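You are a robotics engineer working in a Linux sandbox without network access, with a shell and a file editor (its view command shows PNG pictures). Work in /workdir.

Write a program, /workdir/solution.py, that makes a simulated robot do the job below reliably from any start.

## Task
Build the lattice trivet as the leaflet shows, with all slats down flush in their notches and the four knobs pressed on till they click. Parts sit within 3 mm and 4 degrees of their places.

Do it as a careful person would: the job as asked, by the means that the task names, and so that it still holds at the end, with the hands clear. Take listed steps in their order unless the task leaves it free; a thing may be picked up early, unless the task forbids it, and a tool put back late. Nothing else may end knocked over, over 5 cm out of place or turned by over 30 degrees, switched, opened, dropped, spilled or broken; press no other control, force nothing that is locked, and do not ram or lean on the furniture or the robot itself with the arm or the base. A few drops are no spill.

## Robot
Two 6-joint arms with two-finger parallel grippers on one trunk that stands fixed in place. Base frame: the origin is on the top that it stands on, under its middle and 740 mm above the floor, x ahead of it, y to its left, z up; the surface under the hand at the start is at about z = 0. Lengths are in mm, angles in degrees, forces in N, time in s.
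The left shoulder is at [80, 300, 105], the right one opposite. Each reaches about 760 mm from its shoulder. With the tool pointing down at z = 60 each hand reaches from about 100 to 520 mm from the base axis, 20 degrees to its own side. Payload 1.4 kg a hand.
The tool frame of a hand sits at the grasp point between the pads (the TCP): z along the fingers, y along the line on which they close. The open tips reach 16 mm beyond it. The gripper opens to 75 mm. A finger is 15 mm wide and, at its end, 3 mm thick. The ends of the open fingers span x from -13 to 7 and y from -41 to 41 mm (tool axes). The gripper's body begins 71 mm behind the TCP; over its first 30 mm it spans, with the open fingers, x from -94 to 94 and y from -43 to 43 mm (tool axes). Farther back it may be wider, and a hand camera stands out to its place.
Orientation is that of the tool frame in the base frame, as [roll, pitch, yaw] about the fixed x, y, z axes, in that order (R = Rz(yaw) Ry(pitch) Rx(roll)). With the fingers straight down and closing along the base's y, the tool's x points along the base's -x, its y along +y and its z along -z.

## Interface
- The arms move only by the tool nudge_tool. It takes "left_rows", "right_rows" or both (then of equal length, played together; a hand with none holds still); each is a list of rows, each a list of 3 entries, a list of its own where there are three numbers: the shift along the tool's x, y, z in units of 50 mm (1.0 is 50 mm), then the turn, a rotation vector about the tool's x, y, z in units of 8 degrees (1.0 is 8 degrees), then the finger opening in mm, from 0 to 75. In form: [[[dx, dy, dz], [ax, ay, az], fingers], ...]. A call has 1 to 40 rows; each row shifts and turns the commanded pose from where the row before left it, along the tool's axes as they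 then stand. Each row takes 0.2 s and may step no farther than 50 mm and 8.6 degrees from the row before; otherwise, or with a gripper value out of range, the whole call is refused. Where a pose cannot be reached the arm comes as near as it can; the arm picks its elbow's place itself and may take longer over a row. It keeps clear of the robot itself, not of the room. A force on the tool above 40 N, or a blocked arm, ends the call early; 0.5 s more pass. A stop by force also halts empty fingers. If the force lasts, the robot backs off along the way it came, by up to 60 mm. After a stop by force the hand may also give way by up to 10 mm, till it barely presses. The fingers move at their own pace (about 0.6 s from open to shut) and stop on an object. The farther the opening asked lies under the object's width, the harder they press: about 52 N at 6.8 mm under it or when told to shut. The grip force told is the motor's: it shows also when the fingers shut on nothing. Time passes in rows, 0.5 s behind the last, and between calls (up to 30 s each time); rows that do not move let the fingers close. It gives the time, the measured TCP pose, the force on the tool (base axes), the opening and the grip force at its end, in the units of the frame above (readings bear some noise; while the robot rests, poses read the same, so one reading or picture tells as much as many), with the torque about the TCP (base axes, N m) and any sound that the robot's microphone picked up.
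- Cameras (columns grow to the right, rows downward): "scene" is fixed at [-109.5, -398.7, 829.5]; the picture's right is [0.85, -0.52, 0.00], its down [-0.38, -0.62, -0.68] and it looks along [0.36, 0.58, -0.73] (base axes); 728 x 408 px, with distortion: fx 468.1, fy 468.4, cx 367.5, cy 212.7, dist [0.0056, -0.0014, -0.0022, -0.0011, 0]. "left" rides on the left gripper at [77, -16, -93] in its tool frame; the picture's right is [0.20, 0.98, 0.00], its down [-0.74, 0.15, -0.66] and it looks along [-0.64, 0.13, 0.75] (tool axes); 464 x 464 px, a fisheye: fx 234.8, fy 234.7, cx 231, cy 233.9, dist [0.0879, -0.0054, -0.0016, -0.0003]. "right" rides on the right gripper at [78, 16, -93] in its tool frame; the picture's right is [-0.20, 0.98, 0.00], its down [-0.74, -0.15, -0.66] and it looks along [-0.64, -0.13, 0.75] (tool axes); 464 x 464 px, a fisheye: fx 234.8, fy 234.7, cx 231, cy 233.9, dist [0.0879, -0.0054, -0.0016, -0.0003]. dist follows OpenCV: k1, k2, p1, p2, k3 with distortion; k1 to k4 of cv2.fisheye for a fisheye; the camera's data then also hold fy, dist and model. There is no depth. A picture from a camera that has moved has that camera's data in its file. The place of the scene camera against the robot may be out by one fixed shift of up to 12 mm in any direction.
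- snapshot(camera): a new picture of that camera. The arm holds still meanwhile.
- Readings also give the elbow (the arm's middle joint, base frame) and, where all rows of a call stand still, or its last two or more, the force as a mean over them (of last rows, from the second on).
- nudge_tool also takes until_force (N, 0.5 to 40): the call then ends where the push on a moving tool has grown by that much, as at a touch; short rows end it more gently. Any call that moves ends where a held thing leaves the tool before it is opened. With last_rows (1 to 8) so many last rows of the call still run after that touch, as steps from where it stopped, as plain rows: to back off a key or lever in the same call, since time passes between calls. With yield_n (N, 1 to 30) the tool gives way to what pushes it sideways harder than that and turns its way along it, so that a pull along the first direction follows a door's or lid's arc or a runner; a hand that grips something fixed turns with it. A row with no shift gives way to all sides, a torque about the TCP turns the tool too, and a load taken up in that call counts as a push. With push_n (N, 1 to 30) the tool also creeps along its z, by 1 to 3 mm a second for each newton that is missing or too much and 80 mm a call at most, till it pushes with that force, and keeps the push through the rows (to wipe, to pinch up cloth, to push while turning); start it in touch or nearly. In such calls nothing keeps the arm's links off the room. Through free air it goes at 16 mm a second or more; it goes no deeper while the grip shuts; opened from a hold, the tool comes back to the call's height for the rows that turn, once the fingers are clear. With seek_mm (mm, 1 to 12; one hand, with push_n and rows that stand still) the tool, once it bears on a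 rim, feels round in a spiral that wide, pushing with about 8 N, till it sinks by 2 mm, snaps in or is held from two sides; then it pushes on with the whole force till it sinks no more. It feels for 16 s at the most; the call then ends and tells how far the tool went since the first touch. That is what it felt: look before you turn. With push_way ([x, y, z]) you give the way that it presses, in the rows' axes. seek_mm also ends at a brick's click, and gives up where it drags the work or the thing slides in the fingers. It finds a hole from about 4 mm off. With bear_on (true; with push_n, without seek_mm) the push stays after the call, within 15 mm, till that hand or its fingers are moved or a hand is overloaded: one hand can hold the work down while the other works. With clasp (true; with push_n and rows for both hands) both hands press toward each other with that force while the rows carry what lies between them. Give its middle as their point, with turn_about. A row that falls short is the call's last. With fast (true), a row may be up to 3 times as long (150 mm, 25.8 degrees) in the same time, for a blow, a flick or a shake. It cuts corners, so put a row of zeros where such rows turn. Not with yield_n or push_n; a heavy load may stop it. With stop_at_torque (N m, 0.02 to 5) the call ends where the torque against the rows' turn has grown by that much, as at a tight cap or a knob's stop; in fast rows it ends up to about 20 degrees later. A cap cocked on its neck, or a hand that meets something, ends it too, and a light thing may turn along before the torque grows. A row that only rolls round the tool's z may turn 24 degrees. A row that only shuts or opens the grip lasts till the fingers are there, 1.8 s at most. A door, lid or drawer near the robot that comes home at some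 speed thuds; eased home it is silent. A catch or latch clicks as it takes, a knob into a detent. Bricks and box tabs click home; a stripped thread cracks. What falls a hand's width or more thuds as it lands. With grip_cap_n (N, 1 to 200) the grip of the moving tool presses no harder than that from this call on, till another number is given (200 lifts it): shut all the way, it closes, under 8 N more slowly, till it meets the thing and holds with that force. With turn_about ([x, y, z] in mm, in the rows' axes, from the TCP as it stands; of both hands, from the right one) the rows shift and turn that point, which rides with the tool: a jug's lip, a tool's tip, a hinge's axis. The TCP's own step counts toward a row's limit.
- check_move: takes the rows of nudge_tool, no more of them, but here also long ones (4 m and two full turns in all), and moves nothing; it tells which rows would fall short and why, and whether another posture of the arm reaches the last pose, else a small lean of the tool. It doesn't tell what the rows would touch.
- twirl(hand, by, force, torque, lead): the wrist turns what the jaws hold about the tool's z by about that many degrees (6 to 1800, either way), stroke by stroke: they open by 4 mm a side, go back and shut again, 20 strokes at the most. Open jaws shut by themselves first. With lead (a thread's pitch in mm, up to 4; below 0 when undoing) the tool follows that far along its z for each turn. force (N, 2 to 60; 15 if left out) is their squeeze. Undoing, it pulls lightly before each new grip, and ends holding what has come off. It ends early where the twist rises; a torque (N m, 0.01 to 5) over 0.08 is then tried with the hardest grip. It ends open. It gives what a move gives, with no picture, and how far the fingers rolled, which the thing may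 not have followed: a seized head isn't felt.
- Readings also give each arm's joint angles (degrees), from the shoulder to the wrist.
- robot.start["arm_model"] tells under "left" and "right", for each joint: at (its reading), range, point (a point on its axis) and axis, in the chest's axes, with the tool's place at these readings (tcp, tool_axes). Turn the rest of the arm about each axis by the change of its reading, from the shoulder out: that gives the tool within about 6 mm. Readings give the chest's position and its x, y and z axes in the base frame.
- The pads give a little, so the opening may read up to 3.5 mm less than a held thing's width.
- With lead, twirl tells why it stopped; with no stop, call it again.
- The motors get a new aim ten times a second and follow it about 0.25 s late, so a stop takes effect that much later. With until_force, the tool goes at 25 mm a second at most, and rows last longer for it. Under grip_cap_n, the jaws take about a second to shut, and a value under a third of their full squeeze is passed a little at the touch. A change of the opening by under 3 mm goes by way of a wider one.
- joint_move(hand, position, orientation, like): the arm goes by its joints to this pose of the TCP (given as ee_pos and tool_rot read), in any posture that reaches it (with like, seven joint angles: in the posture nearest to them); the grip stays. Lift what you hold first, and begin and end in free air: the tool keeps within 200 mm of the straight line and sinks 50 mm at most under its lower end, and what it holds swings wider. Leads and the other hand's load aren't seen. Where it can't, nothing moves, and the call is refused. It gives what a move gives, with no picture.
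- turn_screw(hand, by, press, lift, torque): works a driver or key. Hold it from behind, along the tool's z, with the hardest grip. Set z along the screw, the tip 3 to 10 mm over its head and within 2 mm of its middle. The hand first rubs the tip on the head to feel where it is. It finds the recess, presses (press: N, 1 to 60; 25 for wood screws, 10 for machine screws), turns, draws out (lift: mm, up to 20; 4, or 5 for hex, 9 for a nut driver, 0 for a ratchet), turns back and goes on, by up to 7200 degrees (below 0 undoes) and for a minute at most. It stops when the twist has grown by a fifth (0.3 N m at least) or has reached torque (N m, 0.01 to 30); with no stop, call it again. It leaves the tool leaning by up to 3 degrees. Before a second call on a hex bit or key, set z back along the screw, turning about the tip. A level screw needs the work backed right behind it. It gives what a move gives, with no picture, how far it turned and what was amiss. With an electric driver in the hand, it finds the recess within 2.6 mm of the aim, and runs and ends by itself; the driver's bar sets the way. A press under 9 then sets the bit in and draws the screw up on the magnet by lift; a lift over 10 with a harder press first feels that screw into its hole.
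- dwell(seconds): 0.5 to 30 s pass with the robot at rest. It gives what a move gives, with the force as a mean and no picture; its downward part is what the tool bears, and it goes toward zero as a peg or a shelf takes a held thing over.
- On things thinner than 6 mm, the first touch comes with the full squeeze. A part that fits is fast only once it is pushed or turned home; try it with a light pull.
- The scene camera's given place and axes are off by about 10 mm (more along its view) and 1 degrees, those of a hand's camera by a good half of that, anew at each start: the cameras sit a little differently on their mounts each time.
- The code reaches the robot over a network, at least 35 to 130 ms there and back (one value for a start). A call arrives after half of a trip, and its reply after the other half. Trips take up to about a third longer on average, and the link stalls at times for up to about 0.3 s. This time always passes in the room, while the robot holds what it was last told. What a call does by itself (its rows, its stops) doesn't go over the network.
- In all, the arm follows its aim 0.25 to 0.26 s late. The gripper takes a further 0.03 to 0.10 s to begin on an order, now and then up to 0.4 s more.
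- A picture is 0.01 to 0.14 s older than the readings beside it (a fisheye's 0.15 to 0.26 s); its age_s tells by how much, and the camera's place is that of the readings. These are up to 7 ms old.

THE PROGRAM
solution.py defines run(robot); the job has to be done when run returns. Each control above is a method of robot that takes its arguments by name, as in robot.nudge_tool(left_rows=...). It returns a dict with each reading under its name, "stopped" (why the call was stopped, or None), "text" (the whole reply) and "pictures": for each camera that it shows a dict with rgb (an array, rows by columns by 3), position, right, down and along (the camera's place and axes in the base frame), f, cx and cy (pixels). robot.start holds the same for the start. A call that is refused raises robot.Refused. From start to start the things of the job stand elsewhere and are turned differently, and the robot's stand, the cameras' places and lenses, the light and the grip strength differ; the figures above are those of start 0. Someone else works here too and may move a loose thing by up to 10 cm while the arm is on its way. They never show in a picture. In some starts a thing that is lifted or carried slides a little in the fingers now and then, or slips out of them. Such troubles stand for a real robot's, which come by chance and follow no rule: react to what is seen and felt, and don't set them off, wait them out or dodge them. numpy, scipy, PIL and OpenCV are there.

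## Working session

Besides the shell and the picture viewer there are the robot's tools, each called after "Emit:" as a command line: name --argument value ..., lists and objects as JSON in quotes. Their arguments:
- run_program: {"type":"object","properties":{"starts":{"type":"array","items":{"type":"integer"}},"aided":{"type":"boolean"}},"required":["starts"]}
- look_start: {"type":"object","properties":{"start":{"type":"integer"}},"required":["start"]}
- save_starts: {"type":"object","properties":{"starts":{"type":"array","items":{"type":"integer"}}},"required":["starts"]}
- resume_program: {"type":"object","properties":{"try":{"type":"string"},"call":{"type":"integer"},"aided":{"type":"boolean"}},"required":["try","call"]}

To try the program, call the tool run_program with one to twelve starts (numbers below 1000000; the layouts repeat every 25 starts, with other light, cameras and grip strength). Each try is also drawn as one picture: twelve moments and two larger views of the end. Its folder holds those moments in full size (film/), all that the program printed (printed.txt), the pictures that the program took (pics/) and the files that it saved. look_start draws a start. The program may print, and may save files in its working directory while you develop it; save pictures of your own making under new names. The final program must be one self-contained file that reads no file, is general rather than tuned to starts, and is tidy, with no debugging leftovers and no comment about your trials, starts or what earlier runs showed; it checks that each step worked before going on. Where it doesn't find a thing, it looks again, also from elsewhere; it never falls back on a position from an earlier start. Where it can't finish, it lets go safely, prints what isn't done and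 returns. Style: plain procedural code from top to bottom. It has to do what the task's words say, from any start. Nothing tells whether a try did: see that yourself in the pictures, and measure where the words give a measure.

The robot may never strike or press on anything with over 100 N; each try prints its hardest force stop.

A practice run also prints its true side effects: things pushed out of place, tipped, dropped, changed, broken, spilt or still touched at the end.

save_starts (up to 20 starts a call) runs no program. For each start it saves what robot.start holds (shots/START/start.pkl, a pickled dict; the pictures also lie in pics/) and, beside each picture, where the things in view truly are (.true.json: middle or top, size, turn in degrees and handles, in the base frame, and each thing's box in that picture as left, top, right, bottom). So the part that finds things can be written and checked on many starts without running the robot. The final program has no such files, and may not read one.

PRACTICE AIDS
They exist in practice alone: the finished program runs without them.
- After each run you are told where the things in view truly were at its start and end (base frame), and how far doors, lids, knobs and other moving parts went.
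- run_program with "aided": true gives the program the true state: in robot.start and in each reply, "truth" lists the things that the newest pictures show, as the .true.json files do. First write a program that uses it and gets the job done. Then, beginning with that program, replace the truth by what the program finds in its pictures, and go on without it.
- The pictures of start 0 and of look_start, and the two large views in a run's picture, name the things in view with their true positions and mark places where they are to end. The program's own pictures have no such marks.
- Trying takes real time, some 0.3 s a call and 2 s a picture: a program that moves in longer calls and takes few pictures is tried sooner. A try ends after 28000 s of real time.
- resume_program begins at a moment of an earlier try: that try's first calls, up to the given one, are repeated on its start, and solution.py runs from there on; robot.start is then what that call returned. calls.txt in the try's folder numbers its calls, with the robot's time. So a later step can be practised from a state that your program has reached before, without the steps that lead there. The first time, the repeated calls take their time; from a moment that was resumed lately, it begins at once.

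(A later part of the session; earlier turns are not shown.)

```bash
cd /workdir/dev; cat p1_geom.py p2_arm.py p3_see.py
```

```text
"""Builds the lattice trivet: four long slats, three pale and two red short slats, four corner knobs.

Lengths are in mm and angles in degrees. A pose is a 4 x 4 matrix; most helpers also take stacks of them.
A slat's own x runs along it, and the origin of every part lies under its middle.
"""
from contextlib import suppress
from functools import cache
from itertools import islice, pairwise, permutations

import cv2
import numpy as np
from numpy.linalg import inv, norm
from scipy.optimize import least_squares
from scipy.spatial import KDTree
from scipy.spatial.transform import Rotation

FRAME_LENGTH, FRAME_WIDTH, RAIL_WIDTH, RAIL_HEIGHT = 250, 200, 18, 28
SLAT_WIDTH, SLAT_HEIGHT, NOTCH_WIDTH, CHAMFER = 12, 20, 12.8, 1.2
SEAT_HEIGHT, PIN_HEIGHT, KNOB_HEIGHT = 8, 8, 22
KNOB_AXES, KNOB_MIDDLE = np.array([10.7, 10.7, 13.1]), np.array([0., 0, 9])
LONG_SLOTS = np.array([-54., -18, 18, 54])
SHORT_SLOTS = np.array([-76., -38, 0, 38, 76])
PINS = np.array([[114., 91], [114, -91], [-114, -91], [-114, 91]])
END_RAIL, SIDE_RAIL = (FRAME_LENGTH - RAIL_WIDTH) / 2, (FRAME_WIDTH - RAIL_WIDTH) / 2
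LENGTH = {'long': 250, 'pale': 200, 'red': 200, 'knob': 22}
COUNT = {'long': 4, 'pale': 3, 'red': 2, 'knob': 4}
LEAFLET_WIDTH, LEAFLET_HEIGHT, LEAFLET_LEAN = 420, 297, 27


class Trouble(Exception):
    """A step did not work out."""


class Lost(Trouble):
    """A thing is not where it was seen last."""


# ---------------------------------------------------------------- poses

def pose(shift=(0, 0, 0), turn=(0, 0, 0)):
    """The pose with this place and this rotation vector."""
    shift, turn = np.asarray(shift, float), np.asarray(turn, float)
    T = np.zeros(np.broadcast_shapes(shift.shape, turn.shape)[:-1] + (4, 4))
    matrices = Rotation.from_rotvec(np.radians(turn.reshape(-1, 3))).as_matrix()
    T[..., :3, :3] = matrices.reshape(turn.shape[:-1] + (3, 3))
    T[..., :3, 3] = shift
    T[..., 3, 3] = 1
    return T


def pose_of_axes(position, axes):
    return pose(position, np.degrees(Rotation.from_matrix(np.transpose(axes)).as_rotvec()))


def level(x, y, yaw, z=0):
    return pose([x, y, z], [0, 0, yaw])


def yaw_of(T):
    return np.degrees(np.arctan2(T[..., 1, 0], T[..., 0, 0]))


def wrap(angle, period=360):
    return (angle + period / 2) % period - period / 2


def apply(T, points):
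    return np.asarray(points, float) @ np.swapaxes(T[..., :3, :3], -1, -2) + T[..., None, :3, 3]


def gap(A, B=np.eye(4)):
    """The shift and the rotation vector that lead from pose B to pose A."""
    turn = A[..., :3, :3] @ np.swapaxes(B[..., :3, :3], -1, -2)
    vector = Rotation.from_matrix(turn.reshape(-1, 3, 3)).as_rotvec().reshape(turn.shape[:-1])
    return np.concatenate([A[..., :3, 3] - B[..., :3, 3], np.degrees(vector)], -1)


def grid(*axes):
    return np.stack(np.meshgrid(*axes, indexing='ij'), -1).reshape(-1, len(axes)).astype(float)


DOWN = pose(turn=[0, 180, 0])
HALF_TURN = pose(turn=[0, 0, 180])


# ---------------------------------------------------------------- arm model

JOINTS = [0, 1, 3, 4, 5, 6]
HOME = np.array([0., 0, 90, 0, 90, 0])
FOLDED = np.array([0., -30, 75, 80, 90, 0])
TIP = 16
FINGER_Z = np.array([16., 8, -4, -12, -25, -50])
FINGER_THICKNESS = np.array([2.5, 4.1, 6.1, 7.8, 13.2, 23.6])
FINGER_FRONT = 7
FINGER_BACK = np.array([-3.9, -11.4, -21, -26, -35, -55])
CAMERA_PLACE = {'left': [77, -16, -93], 'right': [77, 16, -93]}
BASE_PLATE = np.array([[-38, -100, 0], [38, 100, 20]])
HAND_BALLS = np.array([[88., -22, -109, 24], [72, -20, -110, 28], [0, 57, -49, 15], [0, -57, -49, 15], [4, 45, -2, 10], [4, -45, -2, 10]])
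UPPER_ARM_BALLS = np.array([[-14., 0, -7, 49], [6, 0, 35, 28], [-3, 0, 56, 31], [-4, 0, 100, 28], [-4, 0, 135, 27], [-4, 0, 170, 30]])


def make_arm(robot, name):
    """The arm's model, restated for the posture HOME, in which all its axes lie along those of the base."""
    start = robot.start
    model, chest = start['arm_model'][name], np.array(start['chest position'])
    given = {'home': np.array(model['at'])[JOINTS], 'point': np.array(model['point'])[JOINTS] + chest,
             'axis': np.array(model['axis'])[JOINTS], 'tool': pose_of_axes(model['tcp'] + chest, model['tool_axes'])}
    moves = links(given, HOME)
    points, tool = apply(moves, given['point'][:, None])[:, 0], tool_pose(given, HOME)
    points[:, 1] = tool[1, 3] = points[0, 1]
    points[5, 2] = points[3, 2]
    arm = {'robot': robot, 'name': name, 'home': HOME, 'range': np.array(model['range'])[JOINTS] + [.4, -.4], 'point': points,
           'axis': np.round(moves[:, :3, :3] @ given['axis'][..., None])[..., 0], 'tool': pose(tool[:3, 3], [0, 90, 0]),
           'errors': np.zeros(9), 'lag': np.array([[.5, .7, .9, .7, .7, .7]] * 2),
           'known': False, 'tours': 0, 'opening': 75, 'load': None, 'clicked': False, 'sent to': [], 'unlucky': []}
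    take_reading(arm, start)
    arm['aim'] = arm['read']
    arm['goal'] = arm['q']
    arm['camera'] = arm['given camera'] = inv(arm['read']) @ given_camera(start['pictures'][name])
    return arm


def given_camera(picture):
    return pose_of_axes(picture['position'], [picture['right'], picture['down'], picture['along']])


def links(arm, q):
    """How each link has moved from the posture in which the model is given."""
    moves = pose(arm['point'], (q - arm['home'])[..., None] * arm['axis']) @ pose(-arm['point'])
    for i in range(1, 6):
        moves[..., i, :, :] = moves[..., i - 1, :, :] @ moves[..., i, :, :]
    return moves


def tool_pose(arm, q):
    return links(arm, q)[..., 5, :, :] @ arm['tool']


def jacobian(arm, q):
    """How the tool shifts and turns for a degree of each joint."""
    moves = links(arm, q)
    tcp = (moves[..., 5, :, :] @ arm['tool'])[..., None, :3, 3]
    axes = (moves[..., :3, :3] @ arm['axis'][..., None])[..., 0]
    points = apply(moves, arm['point'][:, None])[..., 0, :]
    return np.swapaxes(np.concatenate([np.radians(np.cross(axes, tcp - points)), axes], -1), -1, -2)


def bearing(arm, point):
    offset = point[..., :2] - arm['point'][0, :2]
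    return np.degrees(np.arctan2(offset[..., 1], offset[..., 0]))


def distance(arm, point):
    return norm(point[..., :2] - arm['point'][0, :2], axis=-1)


def solve(arm, T):
    """The joint angles for tool pose T, and by how many degrees they keep off their ends (below 0: out of reach).

    Points in the arm's upright plane are complex numbers: outwards and upwards.
    """
    foot, shoulder, elbow, bend = arm['point'][:4] @ [1, 0, 1j]
    upper, fore, hand = elbow - shoulder, bend - elbow, arm['point'][4, 0] - bend.real
    moved = T @ inv(arm['tool'])
    wrist = apply(moved, arm['point'][3:4] + [hand, 0, 0])[..., 0, :]
    azimuth = bearing(arm, wrist)
    M = (pose(turn=-azimuth[..., None] * [0, 0, 1]) @ moved)[..., :3, :3]
    pitch, yaw = np.arctan2(-M[..., 2, 0], M[..., 0, 0]), np.arcsin(M[..., 1, 0].clip(-1, 1))
    span = foot.real + distance(arm, wrist) + 1j * wrist[..., 2] - hand * np.exp(-1j * pitch) - shoulder
    fold = np.arccos(np.clip((abs(span) ** 2 - abs(upper) ** 2 - abs(fore) ** 2) / 2 / abs(upper * fore), -1, 1))
    fold = fold - np.angle(upper / fore)
    lift = np.angle((upper + fore * np.exp(-1j * fold)) / span)
    turns = [np.radians(azimuth), lift, fold, pitch - lift - fold, yaw, np.arctan2(-M[..., 1, 2], M[..., 1, 1])]
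    q = HOME + wrap(np.degrees(np.stack(turns, -1))) * arm['axis'].sum(1)
    low, high = arm['range'].T + arm['errors'][:6]
    spare = np.minimum(q - low, high - q).min(-1)
    return q, np.minimum(spare, (abs(upper) + abs(fore) - abs(span)) / 2)


def own_room(arm, q):
    """How far the hand keeps off its own upper arm. The robot reckons that with the fingers wide open."""
    moves, side = links(arm, q), [1, 1 if arm['name'] == 'left' else -1, 1]
    hand = apply(moves[..., 5, :, :] @ arm['tool'], HAND_BALLS[:, :3] * side)
    upper = apply(moves[..., 1, :, :], arm['point'][1] + UPPER_ARM_BALLS[:, :3])
    apart = norm(hand[..., None, :] - upper[..., None, :, :], axis=-1)
    return (apart - HAND_BALLS[:, 3:] - UPPER_ARM_BALLS[:, 3]).min((-1, -2))


def joint_errors(arm, q, errors=None):
    """True minus read joint angles: a fixed offset each, and sag that grows with the lever."""
    errors = arm['errors'] if errors is None else errors
    lever = jacobian(arm, q)[..., 2, :] / 5
    return errors[:6] + np.r_[0, errors[6:], 0, 0] * lever


def take_reading(arm, reply):
    name = arm['name']
    turn = Rotation.from_euler('xyz', reply[name + '_tool_rot'], degrees=True)
    arm['read'] = pose(reply[name + '_ee_pos'], np.degrees(turn.as_rotvec()))
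    arm['read q'] = solve(arm, arm['read'])[0]
    arm['q'] = arm['read q'] + joint_errors(arm, arm['read q'])
    arm['pose'] = tool_pose(arm, arm['q'])
    arm['width'] = reply[name + '_grip_width']
    listen(arm, reply)


def listen(arm, reply):
    arm['clicked'] |= any(sound in str(reply.get('heard')) for sound in ('snap', 'click'))


def motor_angles(arm, q):
    return (q - joint_errors(arm, q - joint_errors(arm, q))).clip(*arm['range'].T)


def polar_pose(arm, azimuth, radius, height, roll=0, lean=0):
    """A tool pose given from the arm's own axis; a lean points the fingers outwards."""
    azimuth, radius, height, roll, lean = np.broadcast_arrays(azimuth, radius, height, roll, lean)
    nil = 0 * azimuth
    return (pose(arm['point'][0] * [1, 1, 0], np.stack([nil, nil, azimuth], -1))
            @ pose(np.stack([radius, nil, height], -1), np.stack([nil, -lean, nil], -1))
            @ pose(turn=np.stack([nil, nil, roll], -1)) @ DOWN)


# ---------------------------------------------------------------- shapes

def notched_bar(length, width, height, notches, floor):
    """Edges and solid boxes (low corner, high corner) of a bar along x whose notches open upwards."""
    half, lip = NOTCH_WIDTH / 2, height - CHAMFER
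    outline = [(-length / 2, 0), (-length / 2, height)]
    for x in notches:
        outline += [(x - half - CHAMFER, height), (x - half, lip), (x - half, floor),
                    (x + half, floor), (x + half, lip), (x + half + CHAMFER, height)]
    outline += [(length / 2, height), (length / 2, 0)]
    edges = []
    for (x0, z0), (x1, z1) in zip(outline, outline[1:] + outline[:1]):
        edges += [[[x0, y, z0], [x1, y, z1]] for y in (-width / 2, width / 2)]
        edges += [[[x0, -width / 2, z0], [x0, width / 2, z0]]] * (z0 != lip)
    teeth = zip([-length / 2, *(notches + half)], [*(notches - half), length / 2])
    boxes = [[[a, -width / 2, 0], [b, width / 2, height]] for a, b in teeth]
    return {'edges': np.array(edges), 'boxes': np.array(boxes + [[[-length / 2, -width / 2, 0], [length / 2, width / 2, floor]]])}


def placed(shape, T):
    """The shape at pose T, which turns it by right angles only."""
    return {'edges': apply(T, shape['edges']), 'boxes': np.sort(apply(T, shape['boxes']), axis=1)}


def joined(shapes):
    return {key: np.concatenate([shape[key] for shape in shapes]) for key in ('edges', 'boxes')}


def frame_shape():
    side = notched_bar(FRAME_LENGTH, RAIL_WIDTH, RAIL_HEIGHT, SHORT_SLOTS, SEAT_HEIGHT)
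    end = notched_bar(FRAME_WIDTH - 2 * RAIL_WIDTH, RAIL_WIDTH, RAIL_HEIGHT, LONG_SLOTS, SEAT_HEIGHT)
    return joined([placed(side, level(0, y, 0)) for y in (SIDE_RAIL, -SIDE_RAIL)]
                  + [placed(end, level(x, 0, 90)) for x in (END_RAIL, -END_RAIL)])


def finger_lines(opening, side):
    """The front outer edge and the back inner edge of a finger, in the tool's axes."""
    front = np.column_stack([0 * FINGER_Z + FINGER_FRONT, side * (opening / 2 + FINGER_THICKNESS), FINGER_Z])
    return front, np.column_stack([FINGER_BACK, 0 * FINGER_Z + side * opening / 2, FINGER_Z])


def finger_shape(opening):
    lines = [line for side in (-1, 1) for line in finger_lines(opening, side)]
    edges = [[a, b] for line in lines for a, b in zip(line[:4], line[1:5])]
    return {'edges': np.array(edges), 'boxes': np.zeros((0, 2, 3))}


FRAME = frame_shape()
SHORT_SLAT = placed(notched_bar(LENGTH['pale'], SLAT_WIDTH, SLAT_HEIGHT, LONG_SLOTS, SLAT_HEIGHT / 2),
                    pose([0, 0, SLAT_HEIGHT], [180, 0, 0]))
SHAPES = {'long': notched_bar(LENGTH['long'], SLAT_WIDTH, SLAT_HEIGHT, SHORT_SLOTS, SLAT_HEIGHT / 2),
          'pale': SHORT_SLAT, 'red': SHORT_SLAT}


def edge_points(edges, spacing):
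    """Points along the edges, with the direction of the edge at each."""
    points, ways = [], []
    for a, b in edges:
        length = norm(b - a)
        count = int((length - 2) / spacing) + 1 if length > 3 else 0
        points += [a + (b - a) * (1 + (i + .5) / count * (length - 2)) / length for i in range(count)]
        ways += [(b - a) / length] * count
    return np.array(points), np.array(ways)


def hidden(points, eye, boxes):
    sight = (eye - points + 1e-9)[:, None]
    a, b = (boxes[:, 0] + .15 - points[:, None]) / sight, (boxes[:, 1] - .15 - points[:, None]) / sight
    enter, leave = np.minimum(a, b).max(2), np.maximum(a, b).min(2)
    return ((leave > enter) & (leave > 0) & (enter < 1)).any(1)


# ---------------------------------------------------------------- pictures

# log(red / green) and log(blue / green) against those of the table, and the spread of the first
COLOURS = {'table': (0, 0, .07), 'knob': (.08, .25, .07), 'pale': (.23, -.1, .06),
           'frame': (.41, -.27, .08), 'long': (.37, .07, .08), 'red': (.82, -.02, .16)}
CHANNEL = {name: i for i, name in enumerate(COLOURS)}


def project(view, points):
    """Pixels of points given in the camera's axes."""
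    k = view['dist']
    if view['model'] == 'fisheye':
        radius = norm(points[..., :2], axis=-1, keepdims=True) + 1e-9
        angle = np.minimum(np.arctan2(radius, points[..., 2:]), 1.6)
        flat = points[..., :2] / radius * angle * np.polyval([*k[3::-1], 1], angle ** 2)
    else:
        flat = points[..., :2] / np.maximum(points[..., 2:], 1)
        square = np.minimum((flat ** 2).sum(-1, keepdims=True), 2)
        tangential = np.array([k[3], k[2]])
        flat = flat * (np.polyval([k[4], k[1], k[0], 1], square) + 2 * flat @ tangential[:, None]) + square * tangential
    return flat * [view['f'], view['fy']] + [view['cx'], view['cy']]


def look_up(image, pixels):
    flat = pixels.reshape(-1, 2).astype(np.float32)
    rows = np.resize(flat, (len(flat) // 1024 + 1, 1024, 2))
    values = cv2.remap(image, rows, None, cv2.INTER_LINEAR, borderValue=0).reshape((-1,) + image.shape[2:])
    return values[:len(flat)].reshape(pixels.shape[:-1] + image.shape[2:])


def blurred(image, sigma):
    return cv2.GaussianBlur(image.astype(np.float32), (0, 0), sigma)


def open_pixels(view, camera=None, opening=0):
    """1 where a picture shows the room, 0 at its rim and where it shows the camera's own hand."""
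    mask = np.zeros(view['rgb'].shape[:2], np.uint8)
    mask[3:-3, 3:-3] = 1
    if camera is not None:
        rows, columns = np.indices(mask.shape)
        mask[np.hypot(columns - view['cx'], rows - view['cy']) > 1.1 * view['f']] = 0
        body = [[FINGER_FRONT, y * way, z] for z, way in ((-46, 1), (-250, -1)) for y in range(-90, 91, 10)]
        outlines = [np.round(project(view, apply(inv(camera), body))).astype(np.int32)]
        for side in (-1, 1):
            corners = np.vstack([*finger_lines(opening, side), [[FINGER_FRONT, side * opening / 2, TIP]]])
            outlines.append(cv2.convexHull(np.round(project(view, apply(inv(camera), corners))).astype(np.int32)))
        for outline in outlines:
            cv2.fillPoly(mask, [outline], 0)
            cv2.polylines(mask, [outline], True, 0, 5)
    return mask.astype(np.float32)


def colour_classes(view):
    """For each pixel, how well it matches each of COLOURS, and how much brighter it is than the table.

    Glare bleaches a pale slat or a knob to the table's hue, but it stays brighter than what lies on both sides of it.
    """
    light = np.log(blurred(view['rgb'], .6) + 4)
    hue = light[..., ::2] - light[..., 1:2]
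    table = (view['open'] > 0) & (hue[..., 0] < .2) & (hue[..., 1] < -.1) & (light[..., 1] > 3.5)
    if table.sum() < 200:
        return np.zeros(hue.shape[:2] + (len(COLOURS),), np.float32), light[..., 1] * 0
    table &= hue[..., 1] < np.percentile(hue[table][:, 1], 15) + .1
    hue = hue - np.median(hue[table], 0)
    misses = [(((hue - middle) / [across, .1]) ** 2).sum(-1) / 2 for *middle, across in COLOURS.values()]
    match = np.exp(-np.stack(misses, -1)) * view['open'][..., None]
    bright = light[..., 1] - np.median(light[..., 1][table])
    ridge = cv2.morphologyEx(light[..., 2], cv2.MORPH_TOPHAT, np.ones((33, 33)))
    red = view['rgb'][..., 0]
    bleached = (ridge > .1) & ((bright > .2) & ((hue[..., 0] > .08) | (red > 215)) | (red > 248))
    classes = match / (match.sum(-1, keepdims=True) + .02)
    classes[bleached] += classes[bleached, :1] * [-1, 1, 1, 0, 0, 0]
    return classes.astype(np.float32), bright


def pixels_and_normals(view, T, points, ways):
    pixels = project(view, apply(T, points))
    along = project(view, apply(T, points + ways)) - pixels
    length = norm(along, axis=-1, keepdims=True) + 1e-9
    return pixels, along[..., ::-1] * [-1, 1] / length, length[..., 0]


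def nearest_edges(image, pixels, normals, reach):
    """How far along each normal the best colour edge lies, and how strong it is."""
    offsets = np.arange(-reach - 1, reach + 1.01, .5)
    profile = look_up(image, pixels[:, None] + normals[:, None] * offsets[:, None])
    slope = norm(profile[:, 2:] - profile[:, :-2], axis=2)
    before, here, after = slope[:, :-2], slope[:, 1:-1], slope[:, 2:]
    offsets = offsets[2:-2]
    peaks = here * (here >= before) * (here >= after)
    best = np.arange(len(pixels)), np.argmax(peaks * np.exp(-(offsets / reach) ** 2), 1)
    fine = (before[best] - after[best]) / (before[best] - 2 * here[best] + after[best] - 1e-9)
    return offsets[best[1]] + np.clip(fine, -2, 2) / 4, peaks[best]


def crowded(pixels, normals):
    """Which points of an outline have another edge running so close by that the picture can't tell the two apart."""
    away, near = KDTree(pixels).query(pixels, 8)
    across, alike = (abs((vectors * normals[:, None]).sum(-1)) for vectors in (pixels[near] - pixels[:, None], normals[near]))
    return ((away < 7) & (across > np.maximum(.5, away / 4)) & (across < 4) & (alike > .9)).any(1)


def fit_outline(view, outline, T, spread, reaches=(4, 3, 2, 1.5, 1.5)):
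    """Draws an outline onto the picture's edges, starting at pose T in the camera's axes.

    outline(eye) gives the points that are in sight and their directions. spread tells how far the pose may be off
    along and about its own axes. Returns the pose and how many points, and which share of them, lie on an edge.
    """
    image, change = blurred(view['rgb'], .6), np.zeros(6)
    for reach in reaches:
        now = T @ pose(change[:3], change[3:])
        points, ways = outline(inv(now)[:3, 3])
        pixels, normals, length = pixels_and_normals(view, now, points, ways)
        usable = (look_up(view['open'], pixels) > .99) & (length > .2)
        if usable.sum() < 8:
            return now, 0, 0
        points, pixels, normals = points[usable], pixels[usable], normals[usable]
        offsets, strength = nearest_edges(image, pixels, normals, reach)
        weights = np.clip((strength - 4) / 16, 0, 1) * np.where(crowded(pixels, normals), .02, 1)
        probes = change + np.eye(6) * .01
        moved = project(view, apply(T @ pose(probes[:, :3], probes[:, 3:]), points))
        J, step = ((moved - pixels) * normals).sum(-1).T / .01, np.zeros(6)
        prior = np.diag(1 / np.square(spread))
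        for _ in range(6):
            trust = weights / (1 + ((J @ step - offsets) / (reach / 4)) ** 2)
            step = np.linalg.solve((J.T * trust) @ J + prior, (J.T * trust) @ offsets - prior @ change)
        change = change + step
    hits = (abs(J @ step - offsets) < .7) & (strength > 5.6)
    return T @ pose(change[:3], change[3:]), hits.sum(), hits.mean()


def outline_of(shape, cover=None, spacing=2):
    """The outline of a shape for fit_outline; cover is a further shape that hides parts of it."""
    points, ways = edge_points(shape['edges'], spacing)
    boxes = joined([shape, cover])['boxes'] if cover else shape['boxes']

    @cache
    def in_sight(*eye):
        seen = ~hidden(points, np.array(eye), boxes)
        return points[seen], ways[seen]
    return lambda eye: in_sight(*np.round(eye / 2) * 2)


def knob_outline(eye):
    """The outline of a knob for fit_outline: that of an ellipsoid whose foot is cut off."""
    sight = (eye - KNOB_MIDDLE) / KNOB_AXES
    ahead, sine = sight / norm(sight), min(1 / norm(sight), .9)
    across = np.cross(ahead, [0, 1, 0]) / norm(np.cross(ahead, [0, 1, 0]))
    angles = np.linspace(0, 2 * np.pi, 72, endpoint=False)[:, None]
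    spokes = np.cos(angles) * across + np.sin(angles) * np.cross(ahead, across)
    points = KNOB_MIDDLE + KNOB_AXES * (spokes * np.sqrt(1 - sine ** 2) + ahead * sine)
    ways, there = np.cross(ahead, spokes) * KNOB_AXES, points[:, 2] > .5
    return points[there], ways[there] / norm(ways[there], axis=1, keepdims=True)


def part_outline(kind, cover=None):
    return knob_outline if kind == 'knob' else outline_of(SHAPES[kind], cover)


def best_on_edges(view, outline, poses):
    """The one of these poses at which an outline lies best on the picture's edges."""
    points, ways = outline(inv(poses).mean(0)[:3, 3])
    shown = np.flatnonzero(look_up(view['open'], project(view, apply(poses.mean(0), points))) > .99)
    some = np.random.default_rng(0).permutation(shown)[:160]
    pixels, normals, _ = pixels_and_normals(view, poses, points[some], ways[some])
    image = blurred(np.log(view['rgb'] + 8.), 1)
    steps = norm(look_up(image, pixels + 1.5 * normals) - look_up(image, pixels - 1.5 * normals), axis=-1)
    return poses[np.argmax((np.sqrt(steps) * look_up(view['open'], pixels)).sum(1))]


def locate(view, outline, T, changes, spread):
    """fit_outline from T, or from one of these changes to it if that does clearly better."""
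    other = best_on_edges(view, outline, T @ pose(changes[:, :3], changes[:, 3:]))
    first, second = fit_outline(view, outline, T, spread), fit_outline(view, outline, other, spread)
    return second if second[1] > 1.04 * first[1] else first


def search(score, spread, rounds=15, count=300):
    """The six numbers that score best, found by drawing ever closer around the best of each round."""
    random = np.random.default_rng(0)
    mean, cover = np.zeros(6), np.diag(np.square(spread, dtype=float))
    for done in range(rounds):
        draws = random.multivariate_normal(mean, cover, count)
        best = draws[np.argsort(-score(draws, done / rounds))[:count // 10]]
        cover = .7 * (best - mean).T @ (best - mean) / len(best) + .3 * cover
        mean = best.mean(0)
    return mean


def camera_on_hand(arm, views):
    """Where the hand's camera truly sits, from the open fingers, which stay put while the room goes by."""
    view = dict(views[0], rgb=np.mean([view['rgb'] for view in views], 0))
    view['open'] = open_pixels(view)
    outline = outline_of(finger_shape(75), spacing=1)
    shifts = grid(np.arange(-20, 21, 1.3), np.arange(-13, 14, 1.3), np.arange(-22, 21, 2))
    T = best_on_edges(view, outline_of(finger_shape(75), spacing=4), inv(arm['given camera']) @ pose(shifts))
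    T, _, share = fit_outline(view, outline, T, [5, 5, 5, .6, .6, .6], (3, 2, 2, 1.5, 1.5))
    return inv(T), share
```

```bash
cd /workdir/dev; cat p4_move.py p5_find.py
```

```text
# ---------------------------------------------------------------- moving

def rows_for(arm, aims):
    steps = gap(inv(np.concatenate([[arm['aim']], aims[:-1]])) @ aims).round(5)
    return [[list(step[:3] / 50), list(step[3:] / 8), float(arm['opening'])] for step in steps]


def send(arm, angles):
    """Plays a row for each set of motor angles, or several where one would be too long."""
    angles = np.array([solve(arm, arm['aim'])[0], *angles])
    steps = gap(tool_pose(arm, angles[1:]), tool_pose(arm, angles[:-1]))
    pieces = np.maximum(norm(steps[:, :3], axis=1) // 47, norm(steps[:, 3:], axis=1) // 8.2).astype(int) + 1
    aims = tool_pose(arm, np.vstack([np.linspace(a, b, count + 1)[1:] for (a, b), count in zip(pairwise(angles), pieces)]))
    rows = rows_for(arm, aims)
    for first in range(0, len(rows), 40):
        reply = arm['robot'].nudge_tool(**{arm['name'] + '_rows': rows[first:first + 40]})
        arm['aim'] = aims[first:first + 40][-1]
        take_reading(arm, reply)
        if reply['stopped'] or 'out of reach' in reply['text']:
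            arm['goal'] = arm['q']
            anchor(arm)
            raise Trouble('the move was cut short: %s' % (reply['stopped'] or 'out of reach'))
    return reply


def anchor(arm):
    """Rows are relative, so their errors add up: this ties the robot's aim to the arm's goal again."""
    angles = motor_angles(arm, arm['goal'])
    arm['aim'] = tool_pose(arm, angles)
    with suppress(arm['robot'].Refused):
        take_reading(arm, arm['robot'].joint_move(
            hand=arm['name'], position=list(arm['aim'][:3, 3]), like=list(np.insert(angles, 2, 0)),
            orientation=list(Rotation.from_matrix(arm['aim'][:3, :3]).as_euler('xyz', degrees=True))))


def follow(arm, path, free=True):
    """Runs through true joint angles, leading each joint by the lag that its friction causes.

    A move through free air also teaches how large that lag is.
    """
    path = np.array(path)
    steps = np.diff(path, axis=0, prepend=[arm['goal']])
    way = np.clip(steps / .04, -1, 1)
    angles = motor_angles(arm, path)
    led = (angles + way * np.where(way > 0, arm['lag'][0], arm['lag'][1])).clip(*arm['range'].T)
    arm['goal'] = path[-1]
    reply = send(arm, [*led, led[-1], led[-1], led[-1], angles[-1]])
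    if free:
        short = (angles[-1] - arm['read q']) * way[-1] * (abs(steps[-4:].sum(0)) > .6)
        lesson = np.interp(short, [-2, -.7, .7, 2], [-1.2, -.25, .25, 1.2])
        arm['lag'] = np.clip(arm['lag'] + lesson * [way[-1] > 0, way[-1] < 0], -2.5, 3.5)
    return reply


def swing(arm, a, b):
    """Joint angles for the rows of a move from a to b by the joints, if possible with the height changing evenly."""
    poses = tool_pose(arm, np.linspace(a, b, 12))
    steps = gap(poses[1:], poses[:-1])
    count = int(11 * max(norm(steps[:, :3], axis=1).max() / 40, norm(steps[:, 3:], axis=1).max() / 7)) + 5
    pace = np.minimum(1, np.minimum(np.arange(1, count + 1) / 3, np.arange(count, 0, -1) / 5))
    parts = np.cumsum(pace) / pace.sum()
    path = a + parts[:, None] * (b - a)
    between = tool_pose(arm, path)
    between[:, 2, 3] = np.interp(parts, [0, 1], poses[[0, -1], 2, 3])
    even, spare = solve(arm, between)
    return even if spare.min() >= 0 and abs(even - path).max() < 20 else path


def straight(arm, poses, pace=8, slack=1):
    """Joint angles for the rows of straight moves through tool poses, which may lie out of reach by slack."""
    between = []
    for begin, end in pairwise(poses):
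        way = gap(end, begin)
        parts = np.linspace(0, 1, int(max(norm(way[:3]) / pace, norm(way[3:]) / 3, 2)) + 2)[1:, None] * way
        between.append(pose(parts[:, :3] + begin[:3, 3], parts[:, 3:]) @ pose(turn=gap(begin)[3:]))
    path, spare = solve(arm, np.concatenate(between))
    if spare.min() < -slack:
        raise Trouble('a pose is out of reach')
    return path


def move(arm, poses, pace=8, free=True, slack=1):
    return follow(arm, straight(arm, [tool_pose(arm, arm['goal']), *poses], pace, slack), free)


def run_up(arm, T):
    """Arrives at tool pose T from above with every joint sliding, which stick and slip spoil least."""
    path = straight(arm, [tool_pose(arm, arm['goal']), T], 12)
    q = path[-1]
    J = jacobian(arm, q)
    ways = grid([1], [1], *[[-1, 1]] * 4) * [1.1, 1.1 + 6 / abs(J[2, 1]), 1.1, 1.1, 1.1, 1.1]
    moved = ways @ J.T
    tight = (4 - own_room(arm, np.array([q - 1.7 * ways, q + .6 * ways])).min(0)).clip(0)
    way = ways[np.argmin(norm(moved[:, :2], axis=1) + 2 * norm(moved[:, 3:], axis=1) + moved[:, 2] / 2 + 3 * tight)]
    back = path - np.linspace(0, 1, len(path))[:, None].clip(.6) * way
    follow(arm, [*back, *np.linspace(q - way, q, 5)[1:]])


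def set_fingers(arm, opening):
    arm['opening'] = opening
    send(arm, [motor_angles(arm, arm['goal'])] * 3)
# ---------------------------------------------------------------- finding things

CELL, WORK_RADIUS = 2.5, 540
MAP = np.stack(np.meshgrid(np.arange(-100, 830, CELL), np.arange(-400, 800, CELL), 0, indexing='ij'), -1)[:, :, 0]
SHEET = pose(turn=[0, LEAFLET_LEAN, 0])
MAST_FOOT = np.array([[-50, -50, 0], [50, 50, 70]])
KNOB_BOX = np.array([[-11, -11, 0], [11, 11, KNOB_HEIGHT]])
LEAFLET_BOX = np.array([[0, -LEAFLET_WIDTH / 2, 0], [120, LEAFLET_WIDTH / 2, LEAFLET_HEIGHT]])


def make_view(picture, arm=None):
    view = dict(picture, pose=given_camera(picture), arm=arm)
    if arm:
        view['opening'], view['read q'] = arm['width'], arm['read q']
    develop(view)
    return view


def develop(view):
    """Works out what depends on the calibration."""
    arm = view['arm']
    view['open'] = open_pixels(view, arm['camera'], view['opening']) if arm else open_pixels(view)
    view['classes'], view['bright'] = colour_classes(view)
    if arm:
        view['pose'] = camera_pose(view, arm['errors'])


def camera_pose(view, errors):
    arm = view['arm']
    return tool_pose(arm, view['read q'] + joint_errors(arm, view['read q'], errors)) @ arm['camera']


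def pixels_of(view, points):
    return project(view, apply(inv(view['pose']), points))


def find_leaflet(views):
    """The pose of the middle of the leaflet's lower edge, x pointing behind it: white inside its rim, not outside."""
    def rim(inset):
        half, top = LEAFLET_WIDTH / 2 - inset, LEAFLET_HEIGHT - inset
        return np.vstack([grid([0], np.linspace(-half, half, 9), [inset, top]),
                          grid([0], [-half, half], np.linspace(inset, top, 6)[1:-1])])

    def score(places, margin):
        points = apply(SHEET, np.vstack([rim(margin), rim(-margin)]))
        sunk = points[:, 2] < 0
        points[sunk] = points[sunk] * [0, 1, 0] - [margin, 0, 0]
        points = apply(pose(places * [1, 1, 0], places * [0, 0, 1]), points)
        total = 0
        for view, white in zip(views, whites):
            inner, outer = np.split(look_up(blurred(white, margin / 8), pixels_of(view, points)), 2, 1)
            total = total + (inner - outer).sum(1)
        return total

    whites = [view['classes'][..., CHANNEL['knob']] * np.clip(view['bright'] * 4 + 1.2, 0, 1) for view in views]
    places = grid(np.arange(200, 760, 24), np.arange(-400, 700, 30), np.arange(-84, 85, 7))
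    places = places[np.argsort(-score(places, 22))[:12]]
    places = (places[:, None] + grid(*[np.arange(-12, 13, 6)] * 2, np.arange(-4, 5, 2))).reshape(-1, 3)
    places = places[np.argmax(score(places, 10))] + grid(*[np.arange(-8, 9, 2)] * 2, np.arange(-3, 3.1, .75))
    return level(*places[np.argmax(score(places, 6))])


def add_to_map(cell, view, fresh=True):
    """Lays a view onto the map, which holds the colour classes as seen from above.

    A thing stands where its colour shows both low and high over the table. Steep views count most, and a fresh one
    outweighs the older ones.
    """
    eye = view['pose'][:3, 3]
    weight = np.clip((eye[2] - SLAT_HEIGHT / 2) / norm(eye - MAP, axis=-1), 0, 1) ** 4
    seen = weight > 2e-3
    points, to_sheet = MAP[seen], inv(cell['leaflet'] @ SHEET)
    pixels = pixels_of(view, points + [[[0, 0, 6]], [[0, 0, 14]]])
    screens = [MAST_FOOT] + [BASE_PLATE + cell[name]['point'][0] * [1, 1, 0] for name in ('left', 'right')]
    screens += [KNOB_BOX + (cell['frame'] @ place)[:3, 3] for kind, place in cell['built'] if kind == 'knob']
    clear = look_up(view['open'], pixels).min(0) > .99
    clear[clear] = ~(hidden(points[clear], eye, np.array(screens) + [[-6], [6]]) | hidden(
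        apply(to_sheet, points[clear]), (to_sheet @ view['pose'])[:3, 3], LEAFLET_BOX[None] + [[-6], [6]]))
    seen[seen], pixels = clear, pixels[:, clear]
    both = look_up(view['classes'], pixels)
    both[..., CHANNEL['knob']] *= np.clip(look_up(view['bright'], pixels) * 2 + 2.4, 0, 1)
    classes = both.min(0)
    classes[:, CHANNEL['table']] = both[..., CHANNEL['table']].max(0)
    new, old = weight[seen][:, None], cell['weight'][seen]
    if fresh:
        old = np.minimum(old, np.maximum(.03, .4 - 2 * new))
    cell['map'][seen] = (old * cell['map'][seen] + new * classes) / (old + new)
    cell['weight'][seen] = old + new


def redraw_map(cell, views, keep):
    """Lays views onto the map; what it showed before keeps no more than this weight."""
    cell['weight'] = np.minimum(cell['weight'], keep)
    for view in views:
        add_to_map(cell, view, False)


def footprint(T, half_length, half_width):
    """The cells of the map inside a rectangle."""
    local = apply(inv(level(*T[:2, 3], yaw_of(T))), MAP)
    return (abs(local[..., 0]) < half_length) & (abs(local[..., 1]) < half_width)


def paint(cell, kind, T, there):
    """Notes on the map that a part has been put at pose T, or taken from there."""
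    half = LENGTH[kind] / 2
    cell['map'][footprint(T, half + 6, 17 if kind == 'knob' else 14)] = np.eye(len(COLOURS))[CHANNEL['table']]
    if there:
        cells = footprint(T, half, half if kind == 'knob' else SLAT_WIDTH / 2)
        cell['map'][cells], cell['weight'][cells] = np.eye(len(COLOURS))[CHANNEL[kind]], .4


def best_matches(plane, template, size, yaws):
    """For each cell of a map, the best match of template(along, across) and its yaw."""
    offsets = np.arange(-(size // CELL), size // CELL + 1) * CELL
    x, y = np.meshgrid(offsets, offsets, indexing='ij')
    best, best_yaw = np.full(plane.shape, -1.), np.zeros(plane.shape)
    for yaw in yaws:
        c, s = np.cos(np.radians(yaw)), np.sin(np.radians(yaw))
        kernel = template(abs(c * x + s * y), abs(c * y - s * x))
        match = cv2.filter2D(plane, -1, kernel / kernel.clip(0).sum(), borderType=cv2.BORDER_REPLICATE)
        best_yaw[match > best] = yaw
        best = np.maximum(best, match)
    return best, best_yaw


def find_frame(cell):
    """Notes where the map shows the frame; of its two like ends, the one that was its front stays so."""
    def rails(along, across):
        outward = np.maximum(along - END_RAIL, across - SIDE_RAIL)
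        return 1.5 * (abs(outward) < 10) - .5 * (abs(outward) < 28)

    before = 0 if cell['frame'] is None else yaw_of(cell['frame'])
    match, yaws = best_matches(cell['map'][..., CHANNEL['frame']], rails, 190, before + np.arange(-88, 90, 4))
    best = np.unravel_index(np.argmax(match), match.shape)
    cell['frame'] = level(*MAP[best][:2], yaws[best])


def table_top(cell):
    """The cells of the map that lie well within the table's edges."""
    _, labels, stats, _ = cv2.connectedComponentsWithStats((cell['map'][..., CHANNEL['table']] > .7).astype(np.uint8))
    bare = (labels > 0) & (stats[labels, cv2.CC_STAT_AREA] > 1500)
    top = np.zeros(bare.shape, np.uint8)
    if bare.any():
        cv2.fillConvexPoly(top, cv2.convexHull(cv2.findNonZero(bare.astype(np.uint8))), 1)
    return cv2.erode(top, np.ones((13, 13))) > 0


def overlap(kind, A, B):
    """Whether two poses are too close together to be those of two parts."""
    a, b = apply(np.array([A, B]), grid(np.linspace(-.5, .5, 20) * LENGTH[kind], [0], [0]))[..., :2]
    return np.mean(norm(a[:, None] - b, axis=2).min(1) < 14) >= .25


def find_parts(cell, kind):
    """The loose parts of a kind that the map shows, the plainest first. One that was listed before may show faintly."""
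    half = LENGTH[kind] / 2

    def slat(along, across):
        return 1.5 * (along < half) * (across < 6) - .5 * (along < half + 15) * (across < 16)

    def knob(along, across):
        return 1.15 * (np.hypot(along, across) < 9) - .15 * (np.hypot(along, across) < 30)

    plane = cell['map'][..., CHANNEL[kind]] - .3 * cell['map'][..., CHANNEL['table']]
    if kind == 'long':
        plane = plane + .5 * cell['map'][..., CHANNEL['frame']]
    plane[footprint(cell['frame'], FRAME_LENGTH / 2 + 3, FRAME_WIDTH / 2 + 3) | ~table_top(cell)] = -.3
    left, top, width, height = cv2.boundingRect((blurred(plane, 1) > .25).astype(np.uint8))
    window = np.s_[max(top - 8, 0):top + height + 8, max(left - 8, 0):left + width + 8]
    match, yaws = np.zeros((2,) + plane.shape)
    search_for = (knob, 30, [0]) if kind == 'knob' else (slat, half + 20, np.arange(0, 180, 2.5))
    match[window], yaws[window] = best_matches(plane[window], *search_for)
    match[blurred(cell['map'][..., CHANNEL['table']], 35 / CELL) < .2] = 0
    match[(norm(MAP - cell['frame'][:3, 3], axis=-1) > WORK_RADIUS) | (MAP[..., 0] < 10)] = 0
    for part in cell['parts']:
        near = footprint(part['pose'], 20, 8) & (part['kind'] == kind)
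        match[near] = np.maximum(match[near], .35 + match[near] / 4)
    for dud in cell['duds']:
        match[footprint(dud, 25, 15)] = 0
    parts = []
    while match.max() > .4 and len(parts) < COUNT[kind] + 2:
        best = np.unravel_index(np.argmax(match), match.shape)
        T = level(*MAP[best][:2], yaws[best])
        if not any(overlap(kind, T, part['pose']) for part in parts):
            parts.append({'kind': kind, 'pose': T, 'match': match[best]})
        match[footprint(T, half * .6 + 14, 16)] = 0
    return parts


def list_parts(cell):
    """Notes the loose parts that are left, of each kind no more than there can be."""
    left = {kind: count - sum(built == kind for built, _ in cell['built']) for kind, count in COUNT.items()}
    cell['parts'] = [part for kind in left if left[kind] for part in find_parts(cell, kind)[:left[kind]]]


def fit_colour(view, kind, T, spread, pivot):
    """Moves a pose in the camera's axes, along and about the pivot's axes, until the thing covers its colour."""
    eye = inv(T)[:3, 3]
    if kind == 'knob':
        rim = knob_outline(eye)[0] - KNOB_MIDDLE
        inside, outside = KNOB_MIDDLE + np.vstack([rim * .92, rim * .6]), KNOB_MIDDLE + np.vstack([rim * 1.08, rim * 1.3])
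    else:
        boxes = (FRAME if kind == 'frame' else SHAPES[kind])['boxes']
        far, top = boxes[:, 1].max(0), boxes[:, 1, 2].max() - .5
        step = (4, 4) if kind == 'frame' else (2, 1.5)
        points = grid(*[np.arange(-far[i] - 14.3, far[i] + 15, step[i]) for i in (0, 1)], [top])
        covered = hidden(eye + (points - eye) * eye[2] / (eye[2] - top), eye, boxes)
        inside = points[((points[:, None] > boxes[:, 0]) & (points[:, None] < boxes[:, 1])).all(2).any(1)]
        outside = points[~covered & ((abs(points[:, :2]) > far[:2] - RAIL_WIDTH - 15).any(1))]
    points, weights = apply(inv(pivot) @ T, np.vstack([inside, outside])), np.r_[[1] * len(inside), [-.5] * len(outside)]
    colour = 2 * view['classes'][..., CHANNEL[kind]] - view['open']
    planes = [blurred(colour, sigma) for sigma in (4, 2.5, 1.2)]
    some = np.random.default_rng(0).permutation(len(points))[:400]

    def score(draws, progress):
        moved = apply(pivot @ pose(draws[:, :3], draws[:, 3:]), points[some])
        return look_up(planes[int(progress * 3)], project(view, moved)) @ weights[some]
    change = search(score, spread, count=35 * np.count_nonzero(spread))
    return pivot @ pose(change[:3], change[3:]) @ inv(pivot) @ T


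def fit_ends(view, kind, T):
    """Shifts a slat's pose in the camera's axes along the slat, until it ends where the bare table begins."""
    half, eye, middle = LENGTH[kind] / 2, inv(T)[:3, 3], SLAT_HEIGHT / 2
    x, shifts = np.arange(-2 * half - 20, 2 * half + 20), np.arange(-half, half + 1)
    pixels = project(view, apply(T, grid(x, [-3, 0, 3], [middle]))).reshape(-1, 3, 2)
    classes, shown = look_up(view['classes'], pixels), look_up(view['open'], pixels).min(1)
    own, bare = classes[..., CHANNEL[kind]].max(1), classes[..., CHANNEL['table']].min(1)
    corners = grid([-half, half], [0, SLAT_HEIGHT])
    ends = eye[0] + (shifts[:, None] + corners[:, 0] - eye[0]) * (eye[2] - middle) / (eye[2] - corners[:, 1])
    covered = (x > ends.min(1, keepdims=True)) & (x < ends.max(1, keepdims=True))
    score = covered @ (shown * (.4 + .6 * own - 4 * bare)) - .2 * abs(shifts)
    return T @ pose([shifts[np.argmax(score)], 0, 0])


def colour_share(view, kind, T):
    """Which share of a thing's top shows its colour, and which share of that top is in the picture."""
    if kind == 'knob':
        points = (knob_outline(inv(T)[:3, 3])[0] + KNOB_MIDDLE) / 2
    else:
        boxes = (FRAME if kind == 'frame' else SHAPES[kind])['boxes']
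        tops = boxes[boxes[:, 1, 2] == boxes[:, 1, 2].max()]
        points = np.vstack([low + (high - low) * grid(np.linspace(.15, .85, max(3, int(high[0] - low[0]) // 6)), [.3, .7], [1])
                            for low, high in tops])
    pixels = project(view, apply(T, points))
    seen = look_up(view['open'], pixels)
    return look_up(view['classes'][..., CHANNEL[kind]], pixels).sum() / (seen.sum() + 1e-6), seen.mean()


def measure(view, kind, T, doubt):
    """The pose of a loose part in a picture, or None if it isn't near T, which may be off by about doubt.

    Seen from above, a knob merges with its shadow, so that its size tells nothing: then it keeps the height of T.
    """
    T = inv(view['pose']) @ T
    if kind == 'knob':
        eye = inv(T)[:3, 3] - KNOB_MIDDLE
        spread = [10, 10, 4] if eye[2] < .68 * norm(eye) else [3, 3, .01]
        T = fit_colour(view, kind, T, [doubt, doubt, 0, 0, 0, 0], T)
        T, hits, share = fit_outline(view, knob_outline, T, spread + [.001] * 3)
    else:
        T = fit_ends(view, kind, fit_colour(view, kind, T, [0, doubt * .7, 0, 0, 0, doubt / 3], T))
        T, hits, share = locate(view, part_outline(kind), T, grid(np.arange(-14, 15), [-1, 0, 1], [-3, 0, 3], [0], [0], [0]),
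                                [3, 3, 2, .5, .5, 1])
    colour, seen = colour_share(view, kind, T)
    good = hits > 12 and share > .35 and colour > .4 and seen > .15
    return view['pose'] @ T if good else None


def trivet_shape(cell):
    return joined([FRAME] + [placed(SHAPES[kind], place) for kind, place in cell['built'] if kind != 'knob'])


def calibrate(cell, arm, views, doubt):
    """Fits the arm's joint errors to views of the resting frame, whose place is known within doubt, and gives that place."""
    seen, outline = [], outline_of(trivet_shape(cell), spacing=3)
    for view in views:
        T = inv(view['pose']) @ cell['frame']
        if look_up(view['open'], project(view, apply(T, FRAME['edges'][:, 0]))).mean() > .4:
            T = fit_colour(view, 'frame', T, [8, 8, 8, 3, 3, 3], np.eye(4))
            T, hits, share = fit_outline(view, outline, T, [9, 9, 9, 3, 3, 3])
            if share > .45 and hits > 200:
                seen.append((view, T))
    if len(seen) < (2 if doubt > 10 and not arm['known'] else 1):
        raise Lost('the %s camera does not show the frame' % arm['name'])
    spread = np.array([1, 2, 2, 2, 2, 2, 1.5, 1.5, 1.5]) / (4 if arm['known'] else 1)

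    def misses(x):
        place = cell['frame'] @ level(*x[9:])
        gaps = [gap(camera_pose(view, x[:9]), place @ inv(T)) * [1, 1, 1, 3, 3, 3] for view, T in seen]
        return np.concatenate([*gaps, (x[:9] - arm['errors']) / spread, x[9:] / doubt])
    best = least_squares(misses, np.r_[arm['errors'], 0, 0, 0], loss='soft_l1', f_scale=2)
    angles = motor_angles(arm, arm['goal'])
    arm['errors'] = best.x[:9]
    arm['goal'] = angles + joint_errors(arm, angles)
    for view in views:
        view['pose'] = camera_pose(view, arm['errors'])
    return cell['frame'] @ level(*best.x[9:])
```

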